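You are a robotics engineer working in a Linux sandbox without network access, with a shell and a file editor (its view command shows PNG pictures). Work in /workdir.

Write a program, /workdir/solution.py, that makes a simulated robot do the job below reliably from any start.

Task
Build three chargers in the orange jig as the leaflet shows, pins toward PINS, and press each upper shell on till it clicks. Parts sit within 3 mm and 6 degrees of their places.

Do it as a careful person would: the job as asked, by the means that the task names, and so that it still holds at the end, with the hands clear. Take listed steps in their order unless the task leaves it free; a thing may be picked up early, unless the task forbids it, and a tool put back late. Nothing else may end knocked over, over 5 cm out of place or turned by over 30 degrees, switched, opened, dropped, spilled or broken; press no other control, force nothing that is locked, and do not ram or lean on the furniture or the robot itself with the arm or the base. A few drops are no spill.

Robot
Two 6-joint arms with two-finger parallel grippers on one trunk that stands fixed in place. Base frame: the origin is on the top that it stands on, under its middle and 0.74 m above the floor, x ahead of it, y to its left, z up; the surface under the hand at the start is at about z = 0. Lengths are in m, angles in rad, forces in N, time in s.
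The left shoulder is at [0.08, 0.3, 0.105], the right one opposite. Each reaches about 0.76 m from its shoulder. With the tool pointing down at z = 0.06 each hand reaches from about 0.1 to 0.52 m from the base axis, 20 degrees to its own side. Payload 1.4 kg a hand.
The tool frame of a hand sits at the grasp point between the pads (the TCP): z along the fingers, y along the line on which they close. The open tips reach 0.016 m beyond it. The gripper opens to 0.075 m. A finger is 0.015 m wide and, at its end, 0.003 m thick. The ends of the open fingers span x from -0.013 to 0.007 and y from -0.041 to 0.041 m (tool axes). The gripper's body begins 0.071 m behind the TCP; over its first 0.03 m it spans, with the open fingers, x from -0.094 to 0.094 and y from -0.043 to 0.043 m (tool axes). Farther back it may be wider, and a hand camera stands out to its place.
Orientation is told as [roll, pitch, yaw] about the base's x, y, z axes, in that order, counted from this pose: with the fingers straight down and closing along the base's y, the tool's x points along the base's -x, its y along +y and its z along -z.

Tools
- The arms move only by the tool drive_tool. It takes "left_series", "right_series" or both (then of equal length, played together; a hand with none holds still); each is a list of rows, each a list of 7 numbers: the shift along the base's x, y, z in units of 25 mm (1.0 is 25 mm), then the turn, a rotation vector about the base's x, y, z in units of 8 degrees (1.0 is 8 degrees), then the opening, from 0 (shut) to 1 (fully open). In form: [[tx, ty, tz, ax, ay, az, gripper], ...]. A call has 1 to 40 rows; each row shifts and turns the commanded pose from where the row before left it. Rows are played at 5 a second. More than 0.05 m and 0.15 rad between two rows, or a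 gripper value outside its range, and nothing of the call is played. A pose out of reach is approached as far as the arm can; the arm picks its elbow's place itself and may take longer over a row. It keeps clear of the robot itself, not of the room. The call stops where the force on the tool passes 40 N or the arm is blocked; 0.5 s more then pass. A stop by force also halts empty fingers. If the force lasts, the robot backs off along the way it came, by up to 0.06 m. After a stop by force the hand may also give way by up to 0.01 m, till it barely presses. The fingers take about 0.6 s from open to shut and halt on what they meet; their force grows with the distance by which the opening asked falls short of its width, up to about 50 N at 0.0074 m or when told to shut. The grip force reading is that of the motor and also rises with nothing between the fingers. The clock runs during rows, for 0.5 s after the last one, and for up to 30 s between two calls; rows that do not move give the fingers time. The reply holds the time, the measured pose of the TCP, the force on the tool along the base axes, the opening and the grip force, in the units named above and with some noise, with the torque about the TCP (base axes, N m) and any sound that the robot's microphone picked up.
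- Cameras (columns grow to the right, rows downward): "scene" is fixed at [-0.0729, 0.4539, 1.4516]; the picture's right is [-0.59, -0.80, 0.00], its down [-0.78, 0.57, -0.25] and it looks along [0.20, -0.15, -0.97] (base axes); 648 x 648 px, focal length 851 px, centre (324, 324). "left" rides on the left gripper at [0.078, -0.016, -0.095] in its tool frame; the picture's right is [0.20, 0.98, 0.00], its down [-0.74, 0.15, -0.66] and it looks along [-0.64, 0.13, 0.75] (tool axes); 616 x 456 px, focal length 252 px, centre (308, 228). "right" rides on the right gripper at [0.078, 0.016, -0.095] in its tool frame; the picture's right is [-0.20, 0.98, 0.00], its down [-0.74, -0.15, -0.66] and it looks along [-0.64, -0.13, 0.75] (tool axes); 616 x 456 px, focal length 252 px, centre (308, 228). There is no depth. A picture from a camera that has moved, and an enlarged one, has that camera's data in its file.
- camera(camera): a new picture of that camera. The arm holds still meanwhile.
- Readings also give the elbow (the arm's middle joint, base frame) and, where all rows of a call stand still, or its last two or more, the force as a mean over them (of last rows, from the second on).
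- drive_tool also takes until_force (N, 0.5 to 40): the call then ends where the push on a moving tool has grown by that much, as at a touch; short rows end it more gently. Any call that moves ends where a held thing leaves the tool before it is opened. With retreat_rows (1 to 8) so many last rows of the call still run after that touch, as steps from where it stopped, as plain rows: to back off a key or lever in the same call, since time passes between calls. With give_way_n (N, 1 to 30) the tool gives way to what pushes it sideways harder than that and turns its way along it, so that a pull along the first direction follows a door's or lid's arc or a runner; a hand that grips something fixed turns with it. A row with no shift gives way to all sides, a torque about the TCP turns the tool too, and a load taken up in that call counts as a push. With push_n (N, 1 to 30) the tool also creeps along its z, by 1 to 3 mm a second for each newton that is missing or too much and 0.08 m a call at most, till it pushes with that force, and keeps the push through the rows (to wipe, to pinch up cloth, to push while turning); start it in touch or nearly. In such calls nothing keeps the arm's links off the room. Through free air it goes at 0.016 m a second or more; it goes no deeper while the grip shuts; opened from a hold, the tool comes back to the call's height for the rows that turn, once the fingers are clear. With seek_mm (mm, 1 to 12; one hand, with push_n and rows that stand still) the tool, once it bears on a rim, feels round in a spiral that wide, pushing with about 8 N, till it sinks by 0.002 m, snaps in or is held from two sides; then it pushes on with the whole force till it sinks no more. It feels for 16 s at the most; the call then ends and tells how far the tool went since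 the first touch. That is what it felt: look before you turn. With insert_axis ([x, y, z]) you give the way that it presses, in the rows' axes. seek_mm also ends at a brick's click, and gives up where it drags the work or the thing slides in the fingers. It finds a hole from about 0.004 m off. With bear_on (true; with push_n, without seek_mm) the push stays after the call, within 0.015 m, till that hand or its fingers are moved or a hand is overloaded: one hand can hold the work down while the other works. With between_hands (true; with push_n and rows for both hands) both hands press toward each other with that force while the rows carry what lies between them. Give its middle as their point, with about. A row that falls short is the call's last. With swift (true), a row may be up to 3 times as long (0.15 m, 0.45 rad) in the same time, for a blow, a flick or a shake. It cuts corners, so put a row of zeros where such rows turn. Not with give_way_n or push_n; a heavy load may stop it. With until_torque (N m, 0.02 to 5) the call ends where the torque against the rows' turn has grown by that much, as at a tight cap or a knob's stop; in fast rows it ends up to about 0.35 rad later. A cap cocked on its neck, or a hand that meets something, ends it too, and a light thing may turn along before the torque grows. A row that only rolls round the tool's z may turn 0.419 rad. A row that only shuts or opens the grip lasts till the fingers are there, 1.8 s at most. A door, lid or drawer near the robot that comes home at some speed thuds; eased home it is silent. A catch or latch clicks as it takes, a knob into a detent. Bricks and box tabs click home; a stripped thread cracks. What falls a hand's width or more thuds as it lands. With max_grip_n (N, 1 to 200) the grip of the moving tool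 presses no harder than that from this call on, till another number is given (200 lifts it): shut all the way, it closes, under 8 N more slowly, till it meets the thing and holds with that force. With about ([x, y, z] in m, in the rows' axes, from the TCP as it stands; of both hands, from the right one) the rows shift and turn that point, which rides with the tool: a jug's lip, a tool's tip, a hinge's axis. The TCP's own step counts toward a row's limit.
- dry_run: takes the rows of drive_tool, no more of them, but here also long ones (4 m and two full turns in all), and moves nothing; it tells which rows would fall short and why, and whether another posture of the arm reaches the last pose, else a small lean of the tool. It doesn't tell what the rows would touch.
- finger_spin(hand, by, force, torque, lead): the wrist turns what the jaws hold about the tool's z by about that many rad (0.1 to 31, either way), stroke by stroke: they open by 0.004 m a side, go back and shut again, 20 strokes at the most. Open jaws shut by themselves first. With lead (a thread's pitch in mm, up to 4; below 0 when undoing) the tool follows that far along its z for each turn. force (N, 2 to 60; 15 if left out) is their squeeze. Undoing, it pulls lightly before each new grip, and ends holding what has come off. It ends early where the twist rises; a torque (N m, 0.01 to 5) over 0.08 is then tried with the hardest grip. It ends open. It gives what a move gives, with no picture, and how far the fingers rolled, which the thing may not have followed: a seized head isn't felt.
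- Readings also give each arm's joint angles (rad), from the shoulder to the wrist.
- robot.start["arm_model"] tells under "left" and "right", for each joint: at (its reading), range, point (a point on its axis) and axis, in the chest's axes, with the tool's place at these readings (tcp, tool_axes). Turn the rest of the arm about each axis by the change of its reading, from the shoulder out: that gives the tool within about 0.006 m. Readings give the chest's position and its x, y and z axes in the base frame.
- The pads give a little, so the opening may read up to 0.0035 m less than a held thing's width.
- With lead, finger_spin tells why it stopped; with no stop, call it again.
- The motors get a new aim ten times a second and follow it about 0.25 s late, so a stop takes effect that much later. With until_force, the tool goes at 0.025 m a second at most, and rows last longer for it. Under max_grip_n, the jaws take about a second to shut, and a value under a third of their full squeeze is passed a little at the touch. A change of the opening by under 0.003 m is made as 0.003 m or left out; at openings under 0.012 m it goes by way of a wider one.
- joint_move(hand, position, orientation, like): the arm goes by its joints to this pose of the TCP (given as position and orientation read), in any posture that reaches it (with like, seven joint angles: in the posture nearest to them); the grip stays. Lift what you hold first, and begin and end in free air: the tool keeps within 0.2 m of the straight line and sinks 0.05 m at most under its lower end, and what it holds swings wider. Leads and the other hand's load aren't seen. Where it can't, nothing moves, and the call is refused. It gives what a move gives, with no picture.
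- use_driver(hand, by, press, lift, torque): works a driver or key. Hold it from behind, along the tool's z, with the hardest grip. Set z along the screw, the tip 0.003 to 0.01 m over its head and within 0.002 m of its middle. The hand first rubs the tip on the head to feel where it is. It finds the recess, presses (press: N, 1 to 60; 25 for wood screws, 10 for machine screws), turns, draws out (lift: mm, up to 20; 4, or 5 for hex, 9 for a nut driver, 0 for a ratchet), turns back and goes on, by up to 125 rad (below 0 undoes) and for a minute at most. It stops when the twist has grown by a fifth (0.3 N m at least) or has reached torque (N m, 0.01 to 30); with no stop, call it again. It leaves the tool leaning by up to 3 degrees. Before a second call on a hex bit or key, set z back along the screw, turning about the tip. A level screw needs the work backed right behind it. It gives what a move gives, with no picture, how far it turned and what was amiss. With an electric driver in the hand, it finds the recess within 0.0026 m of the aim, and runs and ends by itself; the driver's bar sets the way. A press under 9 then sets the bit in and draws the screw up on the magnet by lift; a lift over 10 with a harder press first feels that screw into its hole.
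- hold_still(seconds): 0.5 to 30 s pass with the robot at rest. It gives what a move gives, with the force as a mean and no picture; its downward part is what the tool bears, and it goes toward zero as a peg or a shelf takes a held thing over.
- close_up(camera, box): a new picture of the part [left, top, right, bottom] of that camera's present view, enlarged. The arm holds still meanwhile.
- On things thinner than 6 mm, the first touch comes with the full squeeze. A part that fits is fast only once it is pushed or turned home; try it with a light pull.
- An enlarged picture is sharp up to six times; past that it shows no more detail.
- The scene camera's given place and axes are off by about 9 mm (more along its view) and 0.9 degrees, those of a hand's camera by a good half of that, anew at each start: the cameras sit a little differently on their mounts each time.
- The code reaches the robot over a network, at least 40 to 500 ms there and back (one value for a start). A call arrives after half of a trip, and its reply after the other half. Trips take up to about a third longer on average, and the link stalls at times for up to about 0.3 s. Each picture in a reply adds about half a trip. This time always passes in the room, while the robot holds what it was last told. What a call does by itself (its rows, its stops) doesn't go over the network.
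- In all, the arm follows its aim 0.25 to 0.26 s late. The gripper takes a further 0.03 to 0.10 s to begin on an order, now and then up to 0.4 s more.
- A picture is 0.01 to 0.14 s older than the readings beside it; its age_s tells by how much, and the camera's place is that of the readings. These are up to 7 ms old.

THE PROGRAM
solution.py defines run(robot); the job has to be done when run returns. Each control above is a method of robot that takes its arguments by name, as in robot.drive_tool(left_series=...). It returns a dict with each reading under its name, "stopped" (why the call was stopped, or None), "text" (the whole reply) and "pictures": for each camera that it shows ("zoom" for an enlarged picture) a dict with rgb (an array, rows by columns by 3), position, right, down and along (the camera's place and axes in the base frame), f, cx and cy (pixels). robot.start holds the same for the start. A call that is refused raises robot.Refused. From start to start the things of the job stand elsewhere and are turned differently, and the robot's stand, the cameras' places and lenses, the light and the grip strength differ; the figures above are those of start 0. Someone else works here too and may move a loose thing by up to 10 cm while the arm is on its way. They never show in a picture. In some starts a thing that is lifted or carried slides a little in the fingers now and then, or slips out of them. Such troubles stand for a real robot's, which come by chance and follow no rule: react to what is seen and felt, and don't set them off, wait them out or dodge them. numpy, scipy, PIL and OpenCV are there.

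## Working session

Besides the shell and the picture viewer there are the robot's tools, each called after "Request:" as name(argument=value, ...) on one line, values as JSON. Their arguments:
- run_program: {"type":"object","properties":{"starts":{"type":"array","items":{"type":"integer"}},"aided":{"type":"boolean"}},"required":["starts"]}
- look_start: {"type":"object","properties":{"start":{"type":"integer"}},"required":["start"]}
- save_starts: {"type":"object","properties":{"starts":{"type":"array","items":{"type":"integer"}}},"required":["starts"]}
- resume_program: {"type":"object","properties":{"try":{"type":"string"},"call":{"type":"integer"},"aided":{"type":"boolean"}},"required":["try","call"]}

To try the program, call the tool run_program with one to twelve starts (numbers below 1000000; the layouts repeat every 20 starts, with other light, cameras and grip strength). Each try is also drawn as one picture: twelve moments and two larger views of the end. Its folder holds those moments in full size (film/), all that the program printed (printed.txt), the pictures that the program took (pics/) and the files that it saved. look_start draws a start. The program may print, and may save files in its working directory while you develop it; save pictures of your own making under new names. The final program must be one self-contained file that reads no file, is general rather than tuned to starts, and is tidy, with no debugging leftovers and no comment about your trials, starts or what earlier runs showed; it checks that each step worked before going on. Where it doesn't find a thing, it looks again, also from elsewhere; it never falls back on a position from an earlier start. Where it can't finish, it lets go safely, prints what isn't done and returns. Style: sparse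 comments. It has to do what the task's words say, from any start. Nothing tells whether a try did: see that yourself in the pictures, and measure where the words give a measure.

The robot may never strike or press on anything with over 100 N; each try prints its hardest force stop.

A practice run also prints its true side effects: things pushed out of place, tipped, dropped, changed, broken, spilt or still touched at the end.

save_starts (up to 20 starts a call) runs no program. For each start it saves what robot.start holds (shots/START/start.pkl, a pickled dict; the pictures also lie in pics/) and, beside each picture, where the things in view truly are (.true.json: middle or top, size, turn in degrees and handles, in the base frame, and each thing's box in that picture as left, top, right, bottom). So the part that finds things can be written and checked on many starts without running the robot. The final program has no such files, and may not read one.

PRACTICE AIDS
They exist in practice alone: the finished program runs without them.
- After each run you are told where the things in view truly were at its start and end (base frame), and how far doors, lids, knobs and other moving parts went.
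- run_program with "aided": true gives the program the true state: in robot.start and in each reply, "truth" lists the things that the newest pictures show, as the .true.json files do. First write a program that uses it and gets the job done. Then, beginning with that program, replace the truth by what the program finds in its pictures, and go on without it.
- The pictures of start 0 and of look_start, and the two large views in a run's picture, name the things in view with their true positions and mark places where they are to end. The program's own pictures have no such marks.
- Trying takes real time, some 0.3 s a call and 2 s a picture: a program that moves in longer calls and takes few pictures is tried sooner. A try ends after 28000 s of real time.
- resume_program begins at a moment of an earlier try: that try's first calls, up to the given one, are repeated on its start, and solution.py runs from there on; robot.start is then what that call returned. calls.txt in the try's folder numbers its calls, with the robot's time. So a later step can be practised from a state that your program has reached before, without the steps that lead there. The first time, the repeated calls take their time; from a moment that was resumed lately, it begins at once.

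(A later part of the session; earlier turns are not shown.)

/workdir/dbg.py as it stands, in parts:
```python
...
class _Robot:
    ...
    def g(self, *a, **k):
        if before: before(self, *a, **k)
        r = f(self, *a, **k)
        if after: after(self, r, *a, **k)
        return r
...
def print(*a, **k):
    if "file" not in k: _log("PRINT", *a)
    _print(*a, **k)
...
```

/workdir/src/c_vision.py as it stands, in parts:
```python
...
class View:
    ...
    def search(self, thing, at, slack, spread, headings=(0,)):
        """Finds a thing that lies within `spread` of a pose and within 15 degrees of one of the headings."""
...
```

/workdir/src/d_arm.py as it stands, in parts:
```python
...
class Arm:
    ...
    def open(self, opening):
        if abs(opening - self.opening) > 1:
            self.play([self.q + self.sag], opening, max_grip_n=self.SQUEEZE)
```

View /workdir/tmp/a.png

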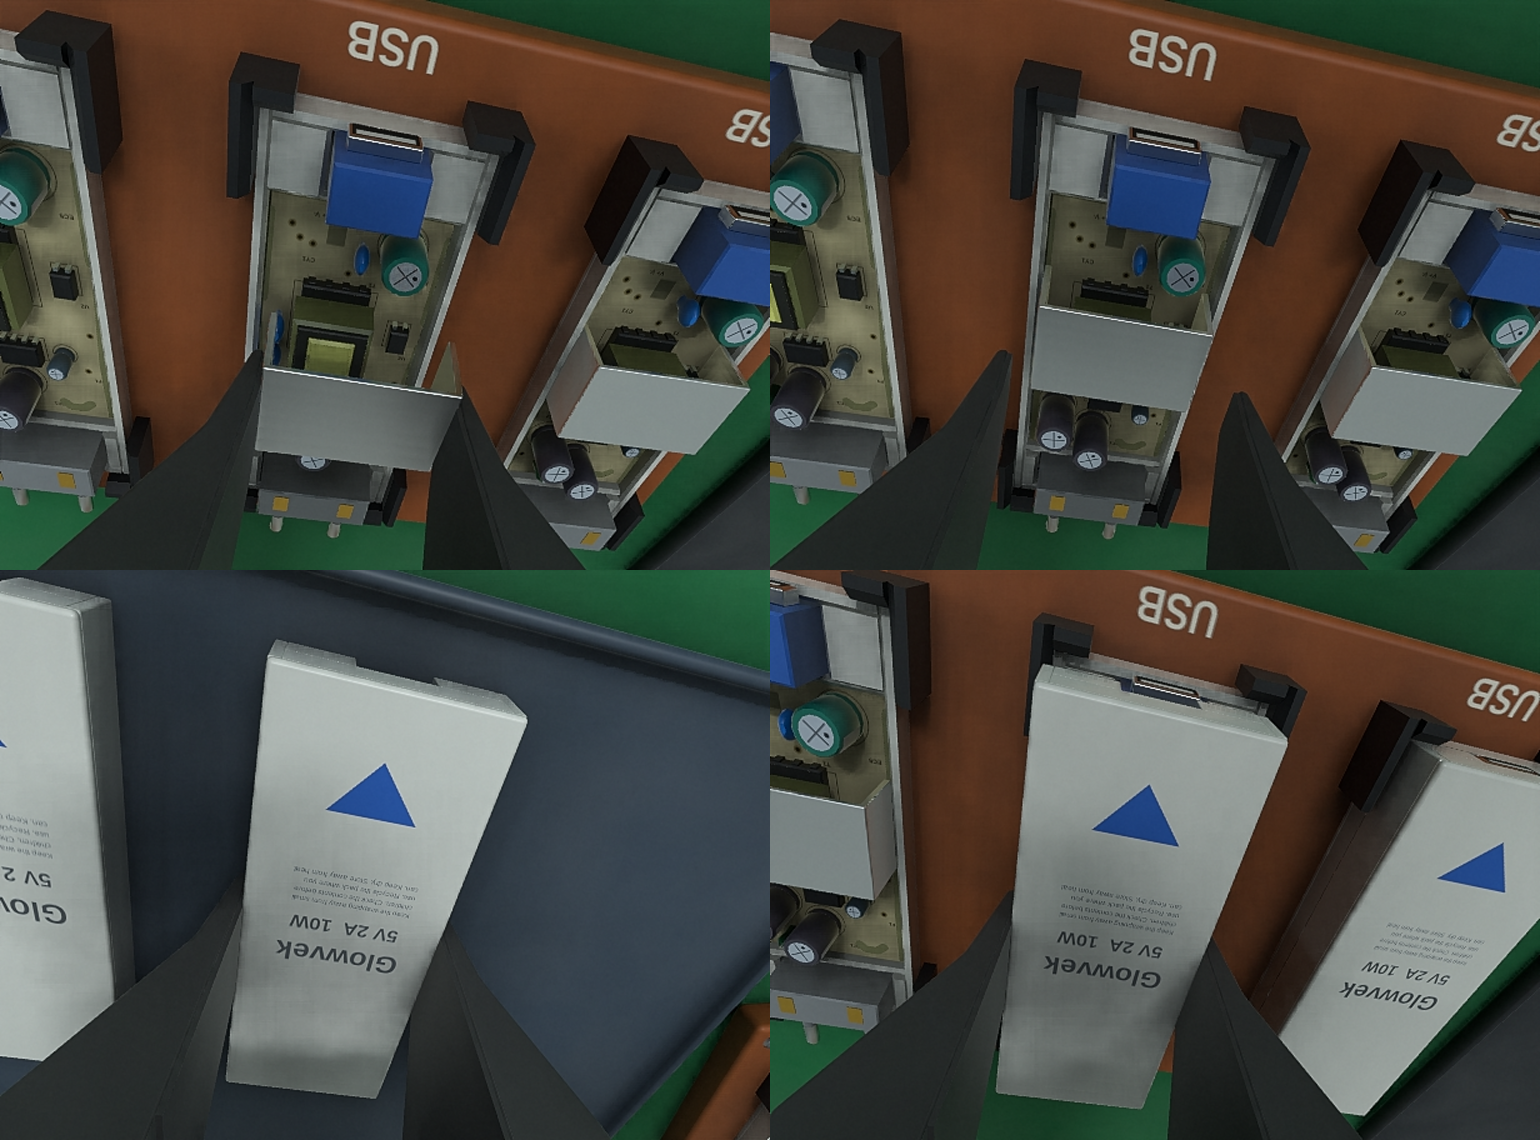

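```bash
cd /workdir && cat tmp/hood3.py | head -50; cat > tmp/goes.py <<'EOF'
import re,glob,sys
for run in sys.argv[1:]:
    tot=0;n=0;out=[]
    for f in sorted(glob.glob(f'runs/{run}_start*/log.txt')):
        txt=open(f).read()
        i=txt.find('PICK left upper'); j=txt.find('PICK right upper')
        i=min([k for k in (i,j) if k>0],default=None)
        if i is None: continue
        row=[]
        for part in txt[i:].split('INSERT ')[1:]:
            lines=part.split('\n'); goes=0; prev=None
            for l in lines:
                m=re.search(r'bay \d upper shell off (\S+) (\S+) (\S+) (\S+) (\S+) (\S+) grip',l)
                if m:
                    z=float(m.group(3)); roll=abs(float(m.group(4)))
                    hi = z>14 and roll>60
                    if prev and not hi: goes+=1
                    prev=hi
            row.append(f"{lines[0][0]}{lines[0][-1]}:{goes}"); tot+=goes;n+=1
        out.append(f.split('_')[1][5:-8]+' '+' '.join(row))
    print(run,tot,n,' | '.join(out))
EOF
python tmp/goes.py 027 028 029
```

```text
import re,glob,sys,numpy as np
np.set_printoptions(precision=1,suppress=True,linewidth=200)
rows=[]
for run in sys.argv[1:]:
  for f in sorted(glob.glob(f'runs/{run}_*/log.txt')):
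    on=False; path=[]
    for l in open(f):
        if 'HOOD' in l: on=True
        if 'SEATED' in l or 'PRINT' in l: on=False
        m=re.search(r'OFF (\S+) (\S+) (\S+) (\S+) (\S+) (\S+) miss (\S+) (\S+) (\S+) (\S+) (\S+)',l)
        if m: path.append(np.array(m.groups(),float))
        m=re.search(r'bay \d upper shell off (\S+) (\S+) (\S+) (\S+) (\S+) (\S+)',l)
        if m:
            v=np.array(m.groups(),float)
            if on and len(path)>=5 and abs(path[0][3])>70 and abs(path[-1][3])<70 and v[2]<15:
                p=np.array(path); jump=v-p[-1,:6]; e=p[:,2]+jump[2]-p[:,4]*.054
                i=np.argmax(e<12.3) if (e<12.3).any() else -1
                rows.append((f[5:16],v,p[-1,6:11],jump,p[i,0]+jump[0],np.sign(p[0,3])))
            path=[]
bad=lambda v: v[2]+abs(v[3])*.023+abs(v[4])*.0555>10.3
print(len(rows),sum(bad(r[1]) for r in rows),'jump',np.mean([r[3]*[1,r[5],1,r[5],1,1] for r in rows],0),np.std([r[3]*[1,r[5],1,r[5],1,1] for r in rows],0))
for n,v,miss,jump,x,s in sorted(rows,key=lambda r:r[4]):
    if bad(v) or v[2]-v[4]*.04>9: print(n,'BAD' if bad(v) else '   ',f'x@pass {x:.1f}',v,'rib',round(v[2]-v[4]*.04,1),'miss',miss,s)
x=np.array([r[4] for r in rows]); b=np.array([bad(r[1]) or r[1][2]-r[1][4]*.04>9 for r in rows])
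print(' '.join(f"[{lo:+.1f}] {b[(x>=lo)&(x<lo+.5)].sum()}/{((x>=lo)&(x<lo+.5)).sum()}" for lo in np.arange(-2,5,.5)))
027 51 37 60 l1:1 l0:1 l2:1 | 61 l1:1 l0:3 l2:1 | 62 l1:1 l0:2 l2:1 | 63 l1:3 l0:2 l2:1 | 64 r2:1 r1:1 l0:1 | 65 r2:1 r1:1 l0:2 | 66 l0:1 l1:1 l2:1 | 67 r2:1 r1:1 l0:1 | 69 r2:1 r1:1 l0:1 | 70 r2:1 r1:1 l0:1 | 71 l0:1 l1:1 l2:4 l2:4 | 72 r2:1 r1:1 l0:2
028 47 33 68 l1:2 l0:1 r2:4 r2:4 | 73 r2:1 r1:1 l0:1 | 74 r2:2 l0:1 l1:1 | 75 l0:1 l1:1 l2:1 | 76 l2:1 l1:1 l0:1 | 78 r0:3 r1:1 r2:1 | 79 r2:1 r2:2 r0:1 r1:1 | 80 l1:4 l0:1 l1:1 l2:1 | 81 l1:1 l0:1 l2:1 | 83 l1:1 l0:1 l2:1
029 52 37 102 l1:1 l0:1 l2:1 | 84 r2:1 r1:1 l0:1 | 85 r2:1 r1:1 r2:1 r0:3 | 86 l0:2 l1:8 l2:1 | 87 r2:1 r1:1 l0:1 | 88 l1:1 l0:1 r2:1 | 89 r2:2 r1:3 l0:2 | 90 r2:1 r1:1 l0:1 | 91 l1:1 l0:1 l2:1 | 92 r2:1 r1:1 r0:1 | 93 r2:1 r1:1 l0:1 | 97 r2:1 r1:2 l0:1
```

```bash
cd /workdir && sed -n 1659,1935p runs/029_start86/log.txt | grep "OFF\|bay 1\|HOOD\|SEATED" | sed 's/ miss.*F/ F/; s/grip.*//' | cut -c1-110
```

```text
 652   1749 HOOD left 1
 653   1755    l move9 111111 OFF -1.9 3.7 17.5 -87 -52 1 F [3.5, -1.6, -0.5]
 654   1758    l move0 100001 OFF -2.2 2.7 17.1 -85 -50 1 F [-1.3, 1.4, -1.4]
 655   1760   bay 1 upper shell off -2.3 3.4 16.9 -86 -48 4 
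 656   1764    l move0 000011 OFF -2.3 3.0 17.1 -90 -48 0 F [1.0, -0.1, -1.2]
 657   1766    l move0 000010 OFF -2.3 2.9 17.2 -90 -48 0 F [-0.7, 0.1, -0.3]
 658   1768    l move0 000010 OFF -2.3 2.9 17.2 -90 -48 0 F [-0.5, -0.6, -0.5]
 659   1770    l move0 000010 OFF -2.8 1.0 17.7 -102 -46 3 F [-1.7, -0.7, -1.8]
 660   1773    l move0 100001 OFF -2.3 2.5 17.4 -100 -47 3 F [-1.4, -0.5, -1.5]
 661   1775   bay 1 upper shell off -2.3 1.7 17.3 -101 -47 0 
 662   1779    l move0 001110 OFF -2.2 1.9 12.7 -102 -54 -0 F [0.8, 0.2, 1.4]
 663   1781    l move0 100101 OFF -2.3 0.0 13.0 -103 -54 -2 F [-2.0, 0.5, -0.3]
 664   1783    l move0 100111 OFF -1.0 -0.4 12.8 -87 -60 2 F [0.8, 1.3, -1.1]
 665   1785    l move0 010110 OFF -0.4 -1.2 12.2 -99 -61 1 F [-2.1, -0.8, -1.5]
 666   1788    l move0 111111 OFF -0.2 -0.2 10.4 -57 -28 -3 F [-2.2, 0.2, -0.9]
 667   1790    l move0 100111 OFF 0.0 -1.2 10.2 -27 -36 4 F [0.9, 1.4, 0.1]
 668   1793    l move0 111111 OFF -0.3 -0.1 10.0 -5 -4 0 F [-2.0, 0.3, -0.5]
 669   1796    l move0 110101 OFF 0.1 -1.7 9.0 -12 -1 2 F [-2.6, 0.8, 1.6]
 670   1798   bay 1 upper shell off 0.5 -1.4 9.8 -12 -2 3 
 671   1802    l move0 010011 OFF 0.3 -0.6 9.9 -13 4 -2 F [-2.6, 0.1, 1.5]
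 672   1804    l move0 010010 OFF 0.2 -0.5 9.9 -13 5 -2 F [-1.5, -0.1, 2.1]
 673   1807    l move0 010010 OFF 0.4 -0.4 9.8 -13 3 0 F [-2.0, -0.7, 3.7]
 674   1809    l move0 010001 OFF 0.3 -1.7 9.5 -18 9 0 F [-3.3, 0.7, 2.0]
 675   1812    l move0 010010 OFF 0.3 -1.6 9.5 -16 14 0 F [-2.9, 0.1, 3.1]
 676   1815    l move0 010010 OFF 0.3 -1.5 9.6 -14 19 -1 F [-2.7, 0.3, 3.1]
 677   1817   bay 1 upper shell off 0.5 -2.4 9.5 -17 18 -2 
 678   1820    l move0 010110 OFF 0.6 -1.8 9.8 -14 25 -2 F [-2.3, 0.3, 3.5]
 679   1823    l move0 010010 OFF 0.9 -1.7 9.7 -14 29 -1 F [-3.0, -1.4, 3.5]
 680   1826    l move0 010110 OFF 0.3 -1.2 9.9 -12 38 0 F [-0.4, -1.0, 5.8]
 681   1828    l move0 010010 OFF 1.0 -1.4 9.6 -13 39 0 F [-2.5, -1.1, 4.2]
 682   1831    l move0 011110 OFF 1.0 1.1 10.3 -5 -7 1 F [3.5, -0.8, 4.8]
 683   1835    l move0 110001 OFF 0.6 0.2 9.9 -2 5 -2 F [-2.6, 0.1, 5.3]
 684   1836   bay 1 upper shell off 0.7 1.1 10.1 -2 5 1 
 685   1840    l move0 110001 OFF 0.6 0.9 10.5 -1 18 -0 F [-2.6, 0.4, 6.0]
 686   1843    l move0 110001 OFF 0.5 1.0 10.6 2 31 -0 F [-1.5, 1.5, 4.8]
 687   1845    l move0 110001 OFF 0.7 -0.6 10.4 3 44 -2 F [-1.9, 1.2, 4.8]
 688   1849    l move0 111100 OFF 1.2 -0.2 10.6 -3 -3 2 F [5.2, -1.2, 4.6]
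 689   1852    l move0 010100 OFF 0.7 0.2 10.2 -3 3 2 F [-2.7, 0.4, 4.5]
 690   1855    l move0 110000 OFF 0.7 -1.2 10.2 -5 10 -0 F [-2.5, -0.1, 5.6]
 691   1857   bay 1 upper shell off 0.7 -0.9 10.0 -4 10 0 
 692   1861    l move0 110001 OFF 0.7 -1.4 9.7 -7 19 2 F [-2.3, 0.3, 6.7]
 693   1863    l move0 010110 OFF 0.5 -1.2 9.8 -5 23 3 F [-2.4, -0.6, 4.9]
 694   1867    l move0 010011 OFF 0.7 -1.4 9.6 -4 31 0 F [-0.5, 0.1, 6.8]
 695   1869    l move0 010110 OFF 0.5 -0.9 9.7 -1 42 3 F [-1.7, -0.8, 4.7]
 696   1873    l move0 111101 OFF 0.9 -0.7 9.9 -11 -3 0 F [2.8, -2.1, 6.4]
 697   1877    l move0 010001 OFF 0.8 -1.9 8.9 -14 5 -3 F [-2.7, -0.8, 6.4]
 698   1879   bay 1 upper shell off 0.5 -3.0 9.3 -16 5 -5 
 699   1882    l move0 010011 OFF 0.5 -3.5 9.1 -14 14 5 F [-1.3, -0.6, 6.8]
 700   1885    l move0 001111 OFF 0.5 -3.6 9.1 -15 7 0 F [3.0, -1.3, 10.0]
 701   1888    l move0 001110 OFF 0.6 -3.2 8.9 -15 -2 1 F [1.7, -0.8, 11.1]
 702   1890   bay 1 upper shell off 0.4 -3.4 9.1 -16 -3 2 
 702   1890   SEATED False 0.4 -3.4 9.1 -16 -3 2
 702   1890 HOOD left 1
 703   1897    l move8 111111 OFF -3.3 6.3 11.9 -76 -42 -3 F [3.8, -1.5, 0.1]
 704   1899    l move0 010011 OFF -1.5 4.6 15.9 -84 -64 1 F [1.2, -0.3, 0.5]
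 705   1901    l move0 000010 OFF -1.2 3.2 15.4 -91 -64 1 F [-0.9, 0.1, 1.5]
 706   1904    l move0 010110 OFF -1.4 2.7 17.7 -96 -70 3 F [4.8, -1.5, 0.8]
 707   1906    l move0 110000 OFF -2.5 3.9 12.3 -84 -50 -0 F [-2.1, 0.5, 0.2]
 708   1908    l move0 010110 OFF -0.8 2.9 17.6 -95 -73 0 F [2.2, -0.5, -1.6]
 709   1910    l move0 100100 OFF -1.3 3.6 16.9 -88 -73 -0 F [0.4, 0.1, 0.6]
 710   1912   bay 1 upper shell off -1.3 4.4 15.9 -85 -70 1 
 711   1914    l move0 010110 OFF -1.7 2.6 16.9 -97 -72 -1 F [2.6, -0.7, 0.3]
 712   1916    l move0 100000 OFF -1.7 3.8 16.8 -93 -71 -4 F [0.1, -1.4, 0.5]
 713   1918    l move0 100001 OFF -1.9 3.6 16.8 -86 -71 -2 F [0.7, -0.3, 0.6]
 714   1920    l move0 000010 OFF -2.1 3.1 16.6 -91 -71 -2 F [0.1, 0.5, 1.5]
 715   1922    l move0 000010 OFF -2.2 3.2 16.6 -91 -71 -2 F [-0.2, 1.3, 2.1]
 716   1924    l move0 000010 OFF -2.4 2.8 16.4 -98 -69 1 F [1.3, -0.1, -0.1]
 717   1926   bay 1 upper shell off -2.4 2.9 16.0 -96 -68 1 
 718   1928    l move0 110000 OFF -2.5 3.4 16.0 -92 -70 -4 F [0.8, -0.2, -0.6]
 719   1931    l move0 110001 OFF -1.9 2.3 17.7 -86 -79 0 F [2.8, 0.7, 0.3]
 720   1933    l move0 010000 OFF -2.2 3.1 16.0 -81 -72 1 F [-0.4, 0.4, 1.0]
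 721   1935    l move0 010010 OFF -2.4 1.6 17.5 -88 -77 -2 F [2.5, -0.3, -0.4]
 722   1938    l move0 100000 OFF -2.7 3.4 17.1 -84 -75 3 F [-0.7, 0.0, 0.8]
 723   1940    l move0 000010 OFF -3.0 1.4 17.3 -92 -74 3 F [1.2, 0.1, 0.0]
 724   1942   bay 1 upper shell off -2.9 2.1 17.3 -92 -74 4 
 725   1944    l move0 010101 OFF -3.5 3.4 9.5 -86 -49 -4 F [-1.3, -0.3, 0.8]
 726   1947    l move0 010111 OFF 0.5 -1.8 12.2 -111 -74 -1 F [3.6, 0.4, -0.6]
 727   1949    l move0 000001 OFF 0.3 -1.0 11.9 -105 -73 0 F [1.2, 0.3, 0.7]
 728   1951    l move0 100001 OFF 0.4 -0.8 11.8 -100 -73 6 F [0.7, 0.5, 0.3]
 729   1954    l move0 111111 OFF -0.6 1.5 9.8 -42 -33 -1 F [-3.1, 0.2, -0.3]
 730   1957    l move0 111111 OFF -1.1 1.1 9.9 -3 -7 2 F [-2.8, 1.6, 0.3]
 731   1960    l move0 110101 OFF -0.9 -0.2 9.7 -3 -7 2 F [-0.6, 0.4, 2.5]
 732   1962    l move0 110101 OFF -0.9 -0.3 9.7 -3 -7 2 F [-0.6, 0.8, 3.0]
 733   1965   bay 1 upper shell off -0.6 -0.1 10.2 -4 -9 2 
 734   1972    l move8 111111 OFF -3.6 1.5 16.8 -95 -50 1 F [3.9, -0.2, -0.2]
 735   1974    l move0 100101 OFF -2.2 3.3 16.2 -91 -55 2 F [-0.1, -0.4, 0.8]
 736   1977    l move0 110000 OFF -2.7 2.9 17.2 -86 -64 -1 F [2.0, 1.4, -0.6]
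 737   1979    l move0 000010 OFF -2.5 1.8 16.8 -94 -62 -0 F [1.3, 0.2, 0.9]
 738   1981   bay 1 upper shell off -2.9 1.3 16.5 -94 -60 -0 
 739   1984    l move0 110001 OFF -2.5 3.2 16.6 -89 -65 -0 F [3.9, -2.0, 0.5]
 740   1986    l move0 010010 OFF -2.1 2.6 16.4 -93 -66 -1 F [-0.1, -0.5, -1.0]
 741   1988   bay 1 upper shell off -2.2 2.0 16.3 -93 -66 -2 
 742   1992    l move0 010100 OFF -1.3 2.7 9.3 -86 -53 -3 F [-0.2, 0.1, 1.0]
 743   1994    l move0 010111 OFF 0.4 -1.5 11.3 -108 -65 -0 F [3.1, -0.6, 0.0]
 744   1996    l move0 000001 OFF 0.2 -0.6 10.8 -101 -65 4 F [-0.3, -0.2, 0.9]
 745   1999    l move0 110000 OFF 0.8 -0.4 12.5 -98 -73 2 F [1.2, -0.8, -0.1]
 746   2001    l move0 111111 OFF -0.5 2.1 9.5 -39 -26 -0 F [-1.3, 1.3, 1.1]
 747   2003    l move0 100101 OFF -0.9 0.1 9.7 -38 -26 -2 F [0.1, 0.4, 1.9]
 748   2006    l move0 111111 OFF -0.2 0.9 9.8 12 -2 -2 F [-4.5, 0.8, 1.0]
 749   2009    l move0 010110 OFF 0.5 -0.5 9.6 5 1 -2 F [-3.4, 1.0, 3.0]
 750   2011   bay 1 upper shell off 1.2 1.3 10.4 7 -3 0 
 751   2018    l move9 111111 OFF -4.7 3.7 16.3 -92 -44 -0 F [2.1, -1.2, 0.7]
 752   2020    l move0 110101 OFF -2.1 3.3 16.8 -89 -60 -2 F [1.3, -0.3, -1.1]
 753   2022    l move0 000010 OFF -1.8 2.5 16.9 -96 -60 -0 F [-1.1, -0.2, 0.1]
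 754   2024   bay 1 upper shell off -2.3 1.3 16.2 -97 -57 -3 
 755   2028    l move0 110000 OFF -1.7 3.0 17.4 -89 -62 0 F [2.6, 0.3, -0.6]
 756   2030    l move0 100000 OFF -2.2 3.3 17.2 -83 -61 -4 F [-0.8, 0.6, -0.8]
 757   2032    l move0 000011 OFF -2.2 2.5 17.2 -89 -60 0 F [-0.3, 0.7, 0.2]
 758   2034   bay 1 upper shell off -2.2 2.6 17.1 -90 -60 0 
 759   2038    l move0 110100 OFF -2.8 3.1 11.1 -82 -42 -4 F [-1.5, 0.6, 0.2]
 760   2040    l move0 110101 OFF -0.2 0.8 12.1 -81 -57 3 F [3.0, 0.8, -0.9]
 761   2042    l move0 000010 OFF -0.7 -0.2 12.2 -88 -54 5 F [0.1, -0.2, 0.3]
 762   2044    l move0 100100 OFF 0.5 0.3 12.0 -84 -60 5 F [0.4, -0.6, -0.2]
 763   2046    l move0 110001 OFF -0.5 0.6 10.3 -79 -52 3 F [-1.6, -0.5, 0.7]
 764   2048    l move0 111111 OFF -0.9 1.6 9.8 -8 -15 -1 F [-2.6, 0.3, 0.6]
 765   2051    l move0 110101 OFF -1.1 -1.4 9.4 -7 -16 5 F [-0.4, 1.2, 2.2]
 766   2054    l move0 010101 OFF -1.2 -1.0 9.4 -6 -16 2 F [-1.4, 0.0, 2.9]
 767   2056   bay 1 upper shell off -0.9 -1.0 10.1 -8 -17 4 
 768   2062    l move8 111111 OFF -3.4 2.7 16.7 -88 -55 3 F [2.7, 0.2, 0.9]
 769   2064    l move0 100100 OFF -2.5 3.1 16.5 -84 -57 5 F [-1.0, 0.3, -1.2]
 770   2066    l move0 010011 OFF -2.5 2.2 17.2 -89 -59 -0 F [0.6, -0.3, -1.2]
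 771   2068   bay 1 upper shell off -3.6 3.3 19.9 -83 -64 -0 
 772   2071    l move0 010110 OFF -2.2 1.7 15.8 -88 -57 -2 F [-2.6, 0.3, -0.2]
 773   2073    l move0 110000 OFF -2.3 3.4 15.9 -82 -59 1 F [2.0, -0.8, -0.7]
 774   2075    l move0 010010 OFF -1.9 1.6 18.5 -90 -67 -1 F [2.4, -0.5, 0.6]
 775   2078    l move0 110000 OFF -2.1 2.9 17.0 -89 -62 5 F [-0.5, 0.4, 1.0]
 776   2080    l move0 000011 OFF -2.2 1.7 17.0 -96 -62 -0 F [-1.0, 0.5, -1.2]
 777   2082   bay 1 upper shell off -0.7 -0.9 10.1 -123 -54 -6 
 778   2085    l move0 010111 OFF -1.0 4.7 18.6 -87 -81 6 F [3.8, -0.5, 0.8]
 779   2086    l move0 010011 OFF -2.5 1.4 17.4 -106 -72 -5 F [0.3, 0.6, 0.9]
 780   2087    l move0 100000 OFF -2.4 3.1 17.5 -102 -72 -1 F [4.5, -0.2, 0.9]
 781   2090    l move0 100001 OFF -2.6 2.2 17.6 -101 -72 -5 F [1.6, 0.1, 0.2]
 782   2092   bay 1 upper shell off -3.3 4.3 20.8 -86 -73 2 
 783   2094    l move0 010110 OFF -2.7 1.6 17.3 -101 -65 2 F [-1.1, -0.4, -1.3]
 784   2097    l move0 100001 OFF -2.5 3.3 17.0 -95 -64 -1 F [-1.7, -0.1, -0.5]
 785   2098    l move0 000010 OFF -2.7 1.9 17.4 -102 -63 1 F [-0.1, -0.2, -0.2]
 786   2099   bay 1 upper shell off -2.8 1.5 17.5 -98 -63 -2 
 787   2102    l move0 010110 OFF -2.2 5.4 11.1 -77 -47 2 F [-0.4, -0.2, -0.4]
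 788   2104    l move0 000110 OFF -0.1 -1.3 11.3 -112 -56 -1 F [1.4, 0.1, 0.0]
 789   2106    l move0 010000 OFF -0.0 -1.1 11.7 -111 -58 -2 F [1.6, 0.5, -0.3]
 790   2108    l move0 000101 OFF 0.5 -0.5 11.7 -110 -59 1 F [-0.2, -0.3, -0.3]
 791   2110    l move0 111111 OFF -0.7 0.8 10.2 -49 -29 4 F [-2.8, 1.2, -0.9]
 792   2113    l move0 111111 OFF 0.3 0.6 9.9 -17 -14 -1 F [-2.3, 0.5, 1.3]
 793   2116    l move0 110101 OFF -0.5 -0.9 9.4 -19 -10 -3 F [-2.2, 1.5, 2.1]
 794   2119    l move0 010101 OFF -0.5 -1.9 9.0 -22 -3 4 F [-1.1, 0.6, 2.3]
 795   2120   bay 1 upper shell off -0.2 -1.9 9.6 -21 -7 4 
 796   2127    l move8 111111 OFF -4.9 2.3 15.5 -94 -51 4 F [3.6, -0.5, 0.1]
 797   2129    l move0 010101 OFF -2.2 2.6 18.1 -94 -70 -2 F [1.7, -0.3, -0.8]
 798   2130    l move0 010001 OFF -2.4 2.4 16.9 -93 -65 3 F [-0.8, -1.0, -0.1]
 799   2132   bay 1 upper shell off -2.9 1.9 16.6 -92 -62 2 
 800   2135    l move0 010101 OFF -3.2 2.8 11.5 -89 -46 -7 F [-1.3, -2.3, 0.6]
 801   2137    l move0 000111 OFF -0.4 -2.2 11.9 -114 -57 4 F [0.1, -0.6, -0.5]
 802   2139    l move0 000001 OFF -0.6 -1.9 11.9 -113 -54 4 F [-0.9, -0.6, -0.3]
 803   2141    l move0 000001 OFF -0.7 -1.5 11.8 -113 -55 6 F [0.7, -0.2, -0.6]
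 804   2143    l move0 111111 OFF -1.1 0.0 10.5 -48 -32 -0 F [-4.0, 1.2, -1.9]
 805   2145    l move0 111111 OFF -0.8 -0.1 10.0 -13 -11 4 F [-3.2, 1.3, -0.4]
 806   2147    l move0 110101 OFF -1.1 -2.7 9.7 -14 -11 2 F [-2.5, 0.7, 0.8]
 807   2150    l move0 010110 OFF -1.1 -1.3 9.5 -11 -8 4 F [-2.6, -0.1, 2.2]
 808   2151   bay 1 upper shell off -0.6 -1.7 9.9 -13 -10 5 
 809   2157    l move8 111111 OFF -1.6 1.5 17.2 -95 -51 4 F [2.5, -1.2, -0.5]
 810   2159    l move0 000001 OFF -2.6 2.0 17.2 -93 -46 1 F [-2.0, 0.9, -1.2]
 811   2161   bay 1 upper shell off -3.0 2.4 16.7 -90 -44 1 
 812   2165    l move0 010000 OFF -2.9 2.7 16.9 -88 -46 1 F [0.6, 0.0, -1.6]
 813   2167    l move0 010010 OFF -2.4 1.7 18.3 -94 -52 3 F [0.5, -1.1, -0.1]
 814   2168    l move0 100001 OFF -2.2 4.1 18.2 -92 -53 -4 F [-0.2, -0.1, -0.5]
 815   2170    l move0 100001 OFF -2.3 3.0 18.3 -92 -52 1 F [0.0, 0.3, 0.1]
 816   2172    l move0 100001 OFF -2.3 2.6 18.3 -92 -51 -1 F [0.2, 1.1, -0.2]
 817   2175   bay 1 upper shell off -2.2 3.1 18.2 -92 -52 3 
 818   2178    l move0 100000 OFF -2.4 1.6 18.2 -92 -53 2 F [-0.7, 0.8, -0.2]
 819   2180    l move0 100001 OFF -2.1 2.3 18.2 -92 -55 3 F [1.6, -0.1, 0.3]
 820   2182   bay 1 upper shell off -2.3 2.0 18.3 -91 -53 1 
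 821   2185    l move0 010101 OFF -0.6 2.3 13.6 -88 -47 -5 F [2.0, -0.2, 0.7]
 822   2186    l move0 110101 OFF 0.4 -1.7 12.3 -89 -48 0 F [-1.7, 1.6, 0.2]
 823   2188    l move0 000100 OFF 1.2 -2.5 12.4 -89 -52 -1 F [0.3, -0.3, -0.5]
 824   2190    l move0 000010 OFF 1.3 -1.1 12.3 -82 -53 -1 F [0.5, -0.1, -0.4]
 825   2192    l move0 110001 OFF 0.2 -1.3 10.4 -80 -42 5 F [-3.1, 0.0, 0.1]
 826   2194    l move0 111111 OFF 0.3 -0.3 8.8 -14 -12 -1 F [-3.3, 0.8, -1.1]
 827   2196    l move0 110101 OFF 1.2 -2.3 7.8 -15 -13 3 F [-0.6, 0.6, 0.8]
 828   2199    l move0 010001 OFF 0.7 -2.1 6.8 -13 -9 -1 F [-1.2, 0.8, 0.0]
 829   2200   bay 1 upper shell off 1.4 -1.9 6.8 -14 -12 -0 
 830   2202    l move0 010110 OFF -0.5 1.0 7.4 2 -6 2 F [0.5, -0.1, -0.9]
 831   2205    l move0 000010 OFF -0.6 -0.5 7.5 -8 -3 3 F [1.2, 0.0, -0.6]
 832   2206   bay 1 upper shell off -0.6 -0.5 7.1 -7 -3 1 
 833   2208    l move0 010010 OFF -1.1 1.0 4.7 -0 4 1 F [-0.1, 0.4, 1.0]
 834   2210    l move0 110100 OFF 0.2 0.0 1.8 -0 6 -2 F [-1.1, 0.6, 0.1]
 835   2213    l move0 010001 OFF -0.3 -0.7 -0.4 0 15 3 F [-2.0, 0.6, 2.5]
 836   2216    l move0 010010 OFF -0.3 0.4 -0.5 4 19 3 F [-2.7, -0.1, 3.6]
 837   2218   bay 1 upper shell off -0.2 0.0 -0.2 2 18 5 
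 837   2218   SEATED True -0.2 0.0 -0.2 2 18 5
```

```bash
cd /workdir && awk '$1>=767 && $1<=786' runs/029_start86/log.txt | grep -v " move" | cut -c1-150; cat > tmp/hood4.py <<'EOF'
import re,glob,sys,numpy as np
np.set_printoptions(precision=1,suppress=True,linewidth=200)
rows=[]
for run in sys.argv[1:]:
    for f in sorted(glob.glob(f'runs/{run}_start*/log.txt')):
        txt=open(f).read()
        i=min([k for k in (txt.find('PICK left upper'),txt.find('PICK right upper')) if k>0],default=None)
        if i is None: continue
        for part in txt[i:].split('INSERT ')[1:]:
            prev=None; goes=[]; seat=None
            for l in part.split('\n'):
                m=re.search(r'bay \d upper shell off (\S+) (\S+) (\S+) (\S+) (\S+) (\S+) grip',l)
                if m:
                    v=np.array(m.groups(),float); hi=v[2]>14 and abs(v[3])>60
                    if prev and not hi and abs(v[3])<70: goes.append(v)
                    prev=hi
                m=re.search(r'SEATED True (\S+) (\S+) (\S+)',l)
                if m and seat is None: seat=float(m.group(3))
            if goes: print(f[5:16],part[0],'seat',seat,' | '.join(f"{g[0]:.1f} {g[1]:.1f} z{g[2]:.1f} c{g[2]+abs(g[3])*.023+abs(g[4])*.0555:.1f}" for g in goes))
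EOF
python tmp/hood4.py 027 028 029
```

```text
 767   2056     fit #767 jig 0.79/257 at [307.69 251.95  11.26] d -0.3 -0.0 -0.7 4 3 -2
 767   2056     fit #767 upper shell 0.88/178 at [307.17 251.14  32.84] d -0.1 -0.0 0.1 -3 6 2
 767   2056   bay 1 upper shell off -0.9 -1.0 10.1 -8 -17 4 grip -0.2 -0.0 0.0 -7 -1 -5
 771   2067     fit #771 jig 0.56/274 at [308.33 251.8   12.62] d 0.3 -0.2 0.6 -1 -3 1
 771   2067     best #771 jig 0.57/273 at [308.34 251.79  12.61] d 0.3 -0.2 0.6 -1 -3 1
 771   2068     best #771 jig 0.61/276 at [308.81 250.55   8.43] d 0.8 -1.5 -3.6 -19 18 -4
 771   2068     fit #771 upper shell 0.96/165 at [304.55 255.47  42.68] d -0.1 -0.0 0.1 -4 5 2
 771   2068   bay 1 upper shell off -3.6 3.3 19.9 -83 -64 -0 grip -0.2 -0.0 0.0 -7 -1 -5
 777   2081     fit #777 jig 0.60/283 at [307.34 253.36  14.56] d -0.7 1.4 2.6 1 -7 3
 777   2081     best #777 jig 0.51/288 at [307.42 252.66  11.86] d -0.6 0.7 -0.1 -20 -15 9
 777   2082     best #777 jig 0.63/333 at [306.5  254.81  18.82] d -1.5 2.8 6.8 34 -6 7
 777   2082     fit #777 upper shell 0.87/182 at [307.56 251.25  33.01] d 0.0 -0.1 0.2 -3 -1 2
 777   2082   bay 1 upper shell off -0.7 -0.9 10.1 -123 -54 -6 grip -0.2 -0.0 0.0 -7 -1 -5
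 782   2091     fit #782 jig 0.69/279 at [308.45 250.09   9.47] d 0.5 -1.9 -2.5 -17 0 -8
 782   2091     best #782 jig 0.69/279 at [308.45 250.09   9.47] d 0.5 -1.9 -2.5 -17 0 -8
 782   2092     fit #782 upper shell 0.87/181 at [304.93 256.5   43.7 ] d 0.0 -0.0 0.2 -4 1 2
 782   2092   bay 1 upper shell off -3.3 4.3 20.8 -86 -73 2 grip -0.2 -0.0 0.0 -7 -1 -5
 786   2099     fit #786 jig 0.69/274 at [308.01 252.23  11.81] d 0.0 0.2 -0.2 -7 1 1
 786   2099     best #786 jig 0.66/274 at [308.01 252.23  11.81] d 0.0 0.2 -0.2 -7 1 1
 786   2099     fit #786 upper shell 0.92/172 at [305.35 253.62  40.32] d -0.1 -0.0 0.1 -4 5 3
 786   2099   bay 1 upper shell off -2.8 1.5 17.5 -98 -63 -2 grip -0.2 -0.0 0.0 -7 -1 -5
027_start60 l seat -0.1 1.1 -0.9 z7.9 c8.9
027_start60 l seat 0.1 0.3 1.6 z7.9 c8.2
027_start60 l seat 0.0 1.2 -0.4 z8.3 c8.9
027_start61 l seat 0.4 1.2 -1.2 z8.2 c8.6
027_start61 l seat 0.2 1.1 1.4 z7.9 c10.4 | 1.2 0.9 z7.7 c10.6 | 0.7 1.0 z7.1 c9.7
027_start61 l seat 0.1 0.8 -0.9 z7.3 c8.0
027_start62 l seat -0.0 1.6 -0.5 z7.3 c7.7
027_start62 l seat 0.3 0.6 0.6 z8.1 c10.7 | 0.6 2.0 z7.5 c10.1
027_start62 l seat 0.1 0.8 -1.8 z8.0 c9.3
027_start63 l seat 0.1 0.9 -1.2 z11.6 c13.6 | 0.1 -1.6 z8.3 c11.6 | 1.2 -1.7 z7.7 c8.1
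027_start63 l seat 3.4 1.4 1.8 z8.2 c10.4 | 1.5 0.6 z8.8 c10.1
027_start63 l seat 0.2 2.1 -2.1 z7.2 c8.0
027_start64 r seat 0.1 1.8 1.0 z7.7 c8.4
027_start64 r seat -0.0 1.1 1.7 z8.1 c9.4
027_start64 l seat 0.2 1.3 -1.6 z6.4 c7.5
027_start65 r seat 0.2 1.6 1.1 z6.8 c8.4
027_start65 r seat 0.4 1.8 1.5 z8.2 c9.6
027_start65 l seat 2.3 2.4 -1.2 z11.1 c12.2 | 1.5 -0.9 z7.1 c7.7
027_start66 l seat -0.2 2.7 1.7 z9.2 c10.2
027_start66 l seat -0.5 4.4 -1.8 z9.0 c9.8
027_start66 l seat 0.2 1.9 0.0 z7.5 c8.1
027_start67 r seat 0.3 2.2 2.6 z8.1 c9.0
027_start67 r seat 0.3 2.6 1.7 z7.2 c8.2
027_start67 l seat 0.1 0.2 -0.9 z7.5 c8.3
027_start69 r seat 0.3 0.9 1.9 z7.1 c8.0
027_start69 r seat 0.1 1.7 1.9 z8.5 c8.6
027_start69 l seat 3.1 2.0 -1.7 z6.9 c7.9
027_start70 r seat 0.4 1.9 0.5 z8.4 c9.8
027_start70 r seat 0.4 2.0 2.0 z7.6 c9.2
027_start70 l seat -0.1 1.4 -2.0 z8.6 c10.2
027_start71 l seat 0.1 -0.5 0.7 z6.6 c8.3
027_start71 l seat 0.5 -0.2 -1.9 z7.4 c10.0
027_start71 l seat None 0.6 -2.5 z10.6 c10.8 | 0.1 -0.5 z10.2 c10.4 | 0.2 -0.7 z10.6 c11.2 | 0.9 -2.3 z10.7 c10.9
027_start71 l seat 0.3 -1.3 -2.7 z11.4 c13.3 | 0.7 -1.5 z10.7 c11.0 | 3.5 -3.3 z10.6 c11.0 | 3.0 -1.5 z8.5 c8.9
027_start72 r seat 0.1 1.5 0.9 z7.2 c8.2
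027_start72 r seat 0.5 1.9 2.1 z8.2 c9.6
027_start72 l seat 0.6 2.1 -1.8 z9.8 c11.4 | 3.9 -0.9 z7.7 c10.1
028_start68 l seat 0.2 2.6 -3.3 z11.4 c13.0 | 2.0 -1.2 z7.8 c8.7
028_start68 l seat 0.1 1.5 -0.8 z7.8 c8.1
028_start68 r seat None 1.4 2.2 z10.7 c11.8 | 0.5 3.2 z10.6 c11.8 | 0.8 2.9 z11.3 c13.6 | 1.2 3.2 z10.9 c12.7
028_start68 r seat -0.1 -0.8 1.7 z10.7 c11.5 | 0.8 2.8 z11.2 c12.1 | 1.8 2.1 z10.6 c10.7 | 1.8 2.2 z9.8 c10.1
028_start73 r seat 0.2 2.9 1.7 z8.5 c9.9
028_start73 r seat 0.1 0.6 1.9 z7.0 c7.9
028_start73 l seat 0.1 1.0 -1.4 z7.3 c7.8
028_start74 r seat 0.2 0.6 2.9 z10.6 c10.9 | 0.7 2.1 z7.5 c8.0
028_start74 l seat 0.2 0.9 -1.4 z7.2 c7.7
028_start74 l seat -0.2 0.5 -1.4 z7.5 c7.9
028_start75 l seat -0.0 1.4 0.4 z8.0 c8.4
028_start75 l seat -0.1 1.5 -1.2 z6.9 c7.1
028_start75 l seat -0.2 1.2 -1.7 z6.9 c6.9
028_start76 l seat 0.1 1.5 -0.8 z6.5 c7.6
028_start76 l seat 0.3 1.3 -1.4 z7.4 c8.5
028_start76 l seat 0.0 1.5 1.1 z6.8 c6.9
028_start78 r seat 0.1 3.3 2.6 z10.9 c11.5 | 2.5 3.0 z10.4 c11.2 | 2.3 1.0 z8.1 c8.2
028_start78 r seat 0.5 1.8 1.2 z6.9 c7.2
028_start78 r seat 0.4 4.5 2.1 z8.8 c9.6
028_start79 r seat 3.4 2.1 1.8 z8.5 c9.6
028_start79 r seat 0.4 0.5 2.1 z9.4 c10.3 | 1.4 1.9 z8.3 c9.3
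028_start79 r seat 0.3 1.7 1.2 z7.1 c7.5
028_start79 r seat 3.3 2.7 1.1 z6.9 c7.9
028_start80 l seat None 3.4 -1.2 z9.4 c11.0 | 1.7 -1.2 z10.2 c11.5 | 3.1 -0.9 z9.8 c11.1 | 3.4 -1.3 z9.5 c11.0
028_start80 l seat 0.1 0.8 -1.7 z7.4 c7.5
028_start80 l seat 0.1 0.6 -1.1 z7.5 c8.1
028_start80 l seat 0.1 0.9 -1.2 z7.7 c8.6
028_start81 l seat 0.1 1.0 -1.1 z7.6 c8.7
028_start81 l seat 0.1 1.3 1.9 z7.3 c7.5
028_start81 l seat 0.1 0.5 -1.2 z7.0 c7.3
028_start83 l seat 0.4 0.5 -1.2 z8.3 c8.7
028_start83 l seat 0.2 1.8 1.9 z8.6 c9.1
028_start83 l seat 0.2 1.4 -1.2 z7.7 c8.0
029_start10 l seat -0.0 0.8 -1.6 z6.5 c6.9
029_start10 l seat 3.3 1.8 0.6 z7.3 c7.7
029_start10 l seat 0.0 -0.4 -1.4 z4.9 c5.2
029_start84 r seat 2.1 2.4 1.6 z8.7 c10.2
029_start84 r seat 1.0 0.4 0.9 z7.8 c8.6
029_start84 l seat 0.2 0.3 -1.0 z8.2 c9.2
029_start85 r seat 3.9 1.8 2.0 z8.7 c9.6
029_start85 r seat 0.2 3.1 -0.1 z8.0 c8.9
029_start85 r seat 3.1 1.8 0.6 z7.9 c8.4
029_start85 r seat 1.1 0.2 0.3 z10.4 c11.2 | 0.3 2.0 z7.8 c9.2
029_start86 l seat -0.2 2.7 1.0 z8.7 c10.7 | 1.5 1.1 z7.8 c9.4
029_start86 l seat -0.2 0.5 -1.4 z9.8 c10.2 | -0.6 -0.1 z10.2 c10.8 | 1.2 1.3 z10.4 c10.7 | -0.9 -1.0 z10.1 c11.2 | -0.2 -1.9 z9.6 c10.5 | -0.6 -1.7 z9.9 c10.8 | 1.4 -1.9 z6.8 c7.8
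029_start86 l seat -0.1 0.6 -1.5 z6.6 c7.5
029_start87 r seat 0.4 0.3 2.1 z7.0 c7.5
029_start87 r seat 0.4 0.8 1.0 z6.3 c7.0
029_start87 l seat 0.4 0.1 -2.6 z9.0 c9.9
029_start88 l seat 0.1 0.5 -1.5 z7.7 c8.4
029_start88 l seat -0.0 0.2 0.3 z6.1 c6.8
029_start88 r seat 2.2 0.4 1.8 z8.5 c9.4
029_start89 r seat 0.5 1.1 0.9 z9.7 c10.6 | 1.1 1.3 z7.8 c8.0
029_start89 r seat 0.2 1.4 1.9 z11.8 c13.6 | 1.6 2.7 z11.9 c13.3 | 0.8 1.5 z8.5 c9.8
029_start89 l seat 0.1 1.1 -2.0 z10.6 c12.0 | 1.1 -1.6 z6.7 c7.7
029_start90 r seat 0.3 0.4 1.7 z7.3 c8.2
029_start90 r seat 0.3 1.5 2.0 z8.9 c9.8
029_start90 l seat -0.2 1.3 -1.5 z7.3 c8.1
029_start91 l seat -0.1 0.6 -1.7 z8.6 c9.5
029_start91 l seat 0.0 1.5 1.6 z9.0 c9.5
029_start91 l seat -0.1 1.3 -1.7 z7.4 c7.8
029_start92 r seat 0.2 0.3 1.1 z7.8 c9.0
029_start92 r seat 0.4 1.2 1.0 z7.4 c7.9
029_start92 r seat 0.2 1.4 2.0 z8.1 c9.2
029_start93 r seat 0.1 0.3 1.8 z7.9 c8.9
029_start93 r seat 0.2 1.8 1.8 z8.3 c9.7
029_start93 l seat 0.0 -0.0 -2.0 z8.0 c9.0
029_start97 r seat 0.2 1.7 1.7 z6.7 c7.5
029_start97 r seat 0.1 2.4 2.0 z9.5 c11.0 | 2.4 1.2 z7.1 c7.2
029_start97 l seat 0.3 0.2 0.2 z7.0 c7.6
```

```bash
cd /workdir && python ov.py 029_start86 767 771 777 786 >/dev/null; python - <<'EOF'
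import re,glob,numpy as np
v=[];sh=[]
for f in glob.glob('runs/02[789]_start*/log.txt'):
    kind=None
    for l in open(f):
        m=re.search(r'CONFIRM \w+ \d (\w+)',l)
        if m: kind=m.group(1)
        m=re.search(r'CONFIRMED (\S+) (\S+) (\S+) (\S+) (\S+) (\S+)',l)
        if m and kind=='heat': v.append(np.array(m.groups(),float))
v=np.array(v); print(len(v),v.mean(0).round(2),v.std(0).round(2),np.sort(v[:,0])[[0,1,2,3,-4,-3,-2,-1]])
EOF
```

```text
102 [-0.28 -0.07  0.08  0.21 -1.34 -7.41] [ 0.84  0.8   0.37  1.02  1.1  14.53] [-2.4 -2.3 -1.8 -1.7  1.6  1.6  2.   2.1]
```

View /workdir/tmp/ov.png

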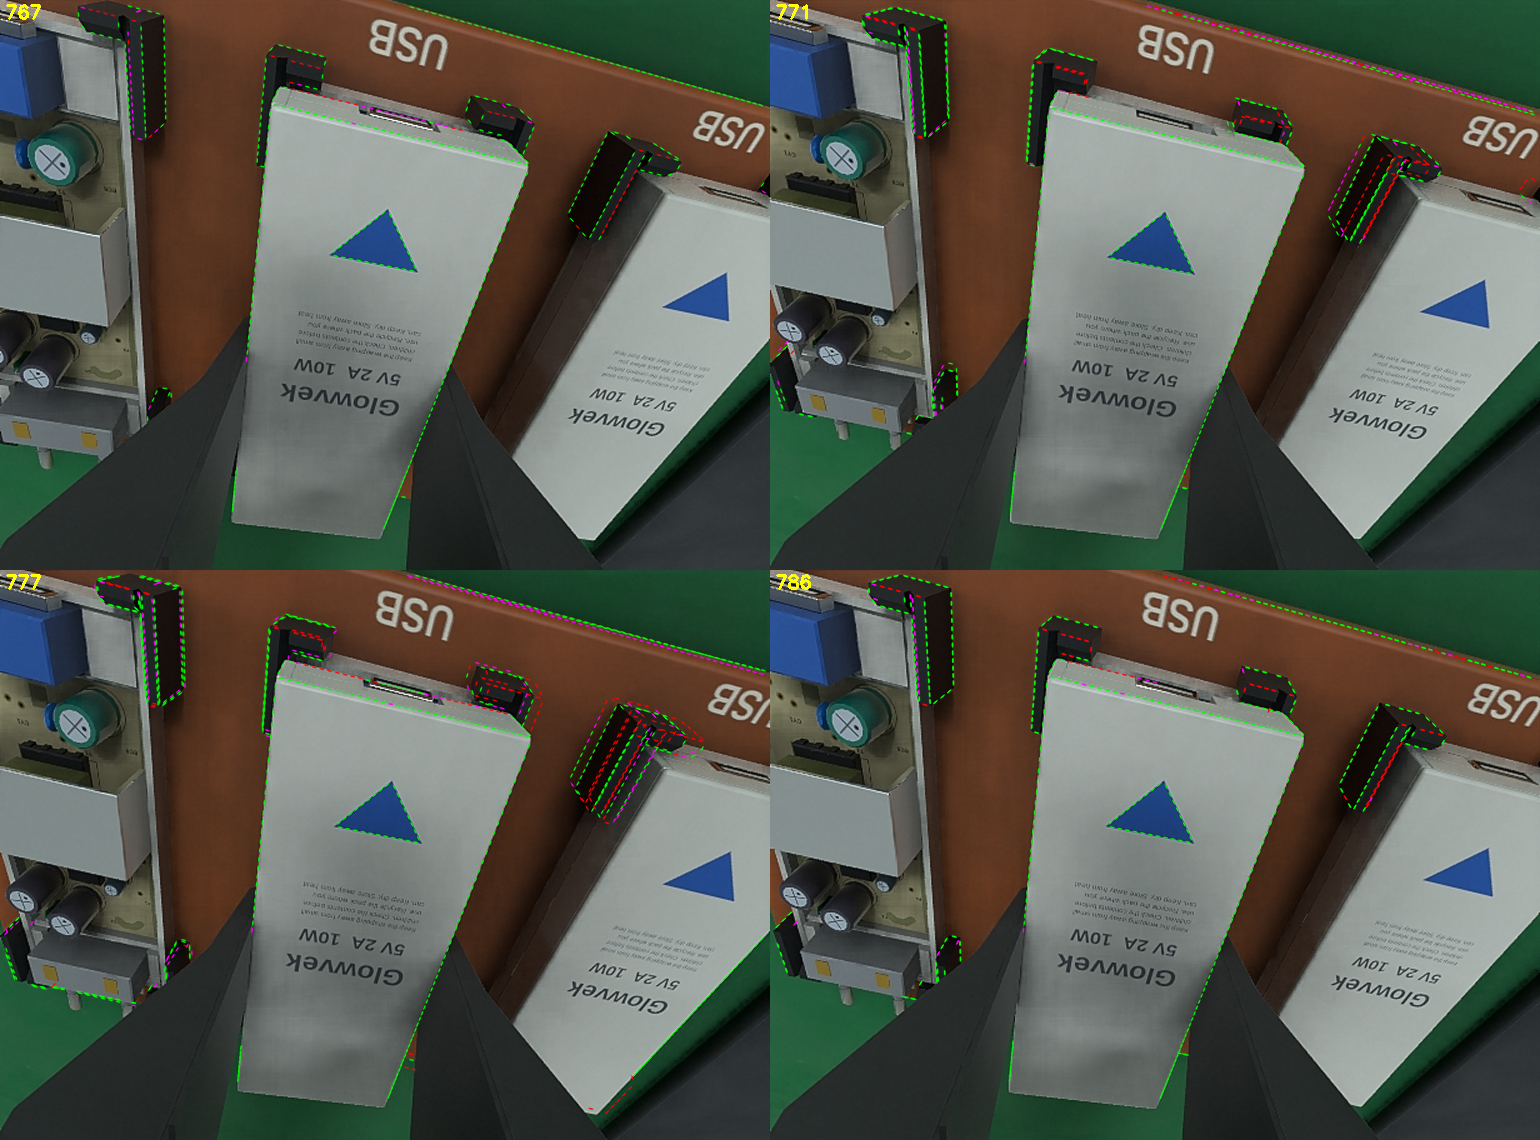

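```bash
cd /workdir && ls pics tmp/*.png | head -60; ls runs | head -30; grep -n "7\.2\|leaflet" *.py old/* 2>/dev/null | grep -v "^lib.py\|^solution.py" | cut -c1-160 | head -20
```

```text
tmp/a.png
tmp/b.png
tmp/c.png
tmp/hs_board.png
tmp/hs_heat.png
tmp/hs_lower.png
tmp/hs_pin.png
tmp/hs_port.png
tmp/hs_upper.png
tmp/leaf.png
tmp/ov.png
tmp/sc0.png
tmp/sc1.png
tmp/sc2.png
tmp/sc3.png

pics:
002_start1
003_start9
004_start9
005_start9
006_start9
007_start10
008_start10
009_start25
009_start46
009_start68
010_start27
010_start28
010_start45
011_start27
011_start28
011_start45
011_start46
012_start27
012_start46
013_start27
013_start28
013_start29
013_start30
013_start45
013_start46
014_start27
014_start28
014_start29
014_start32
014_start45
```

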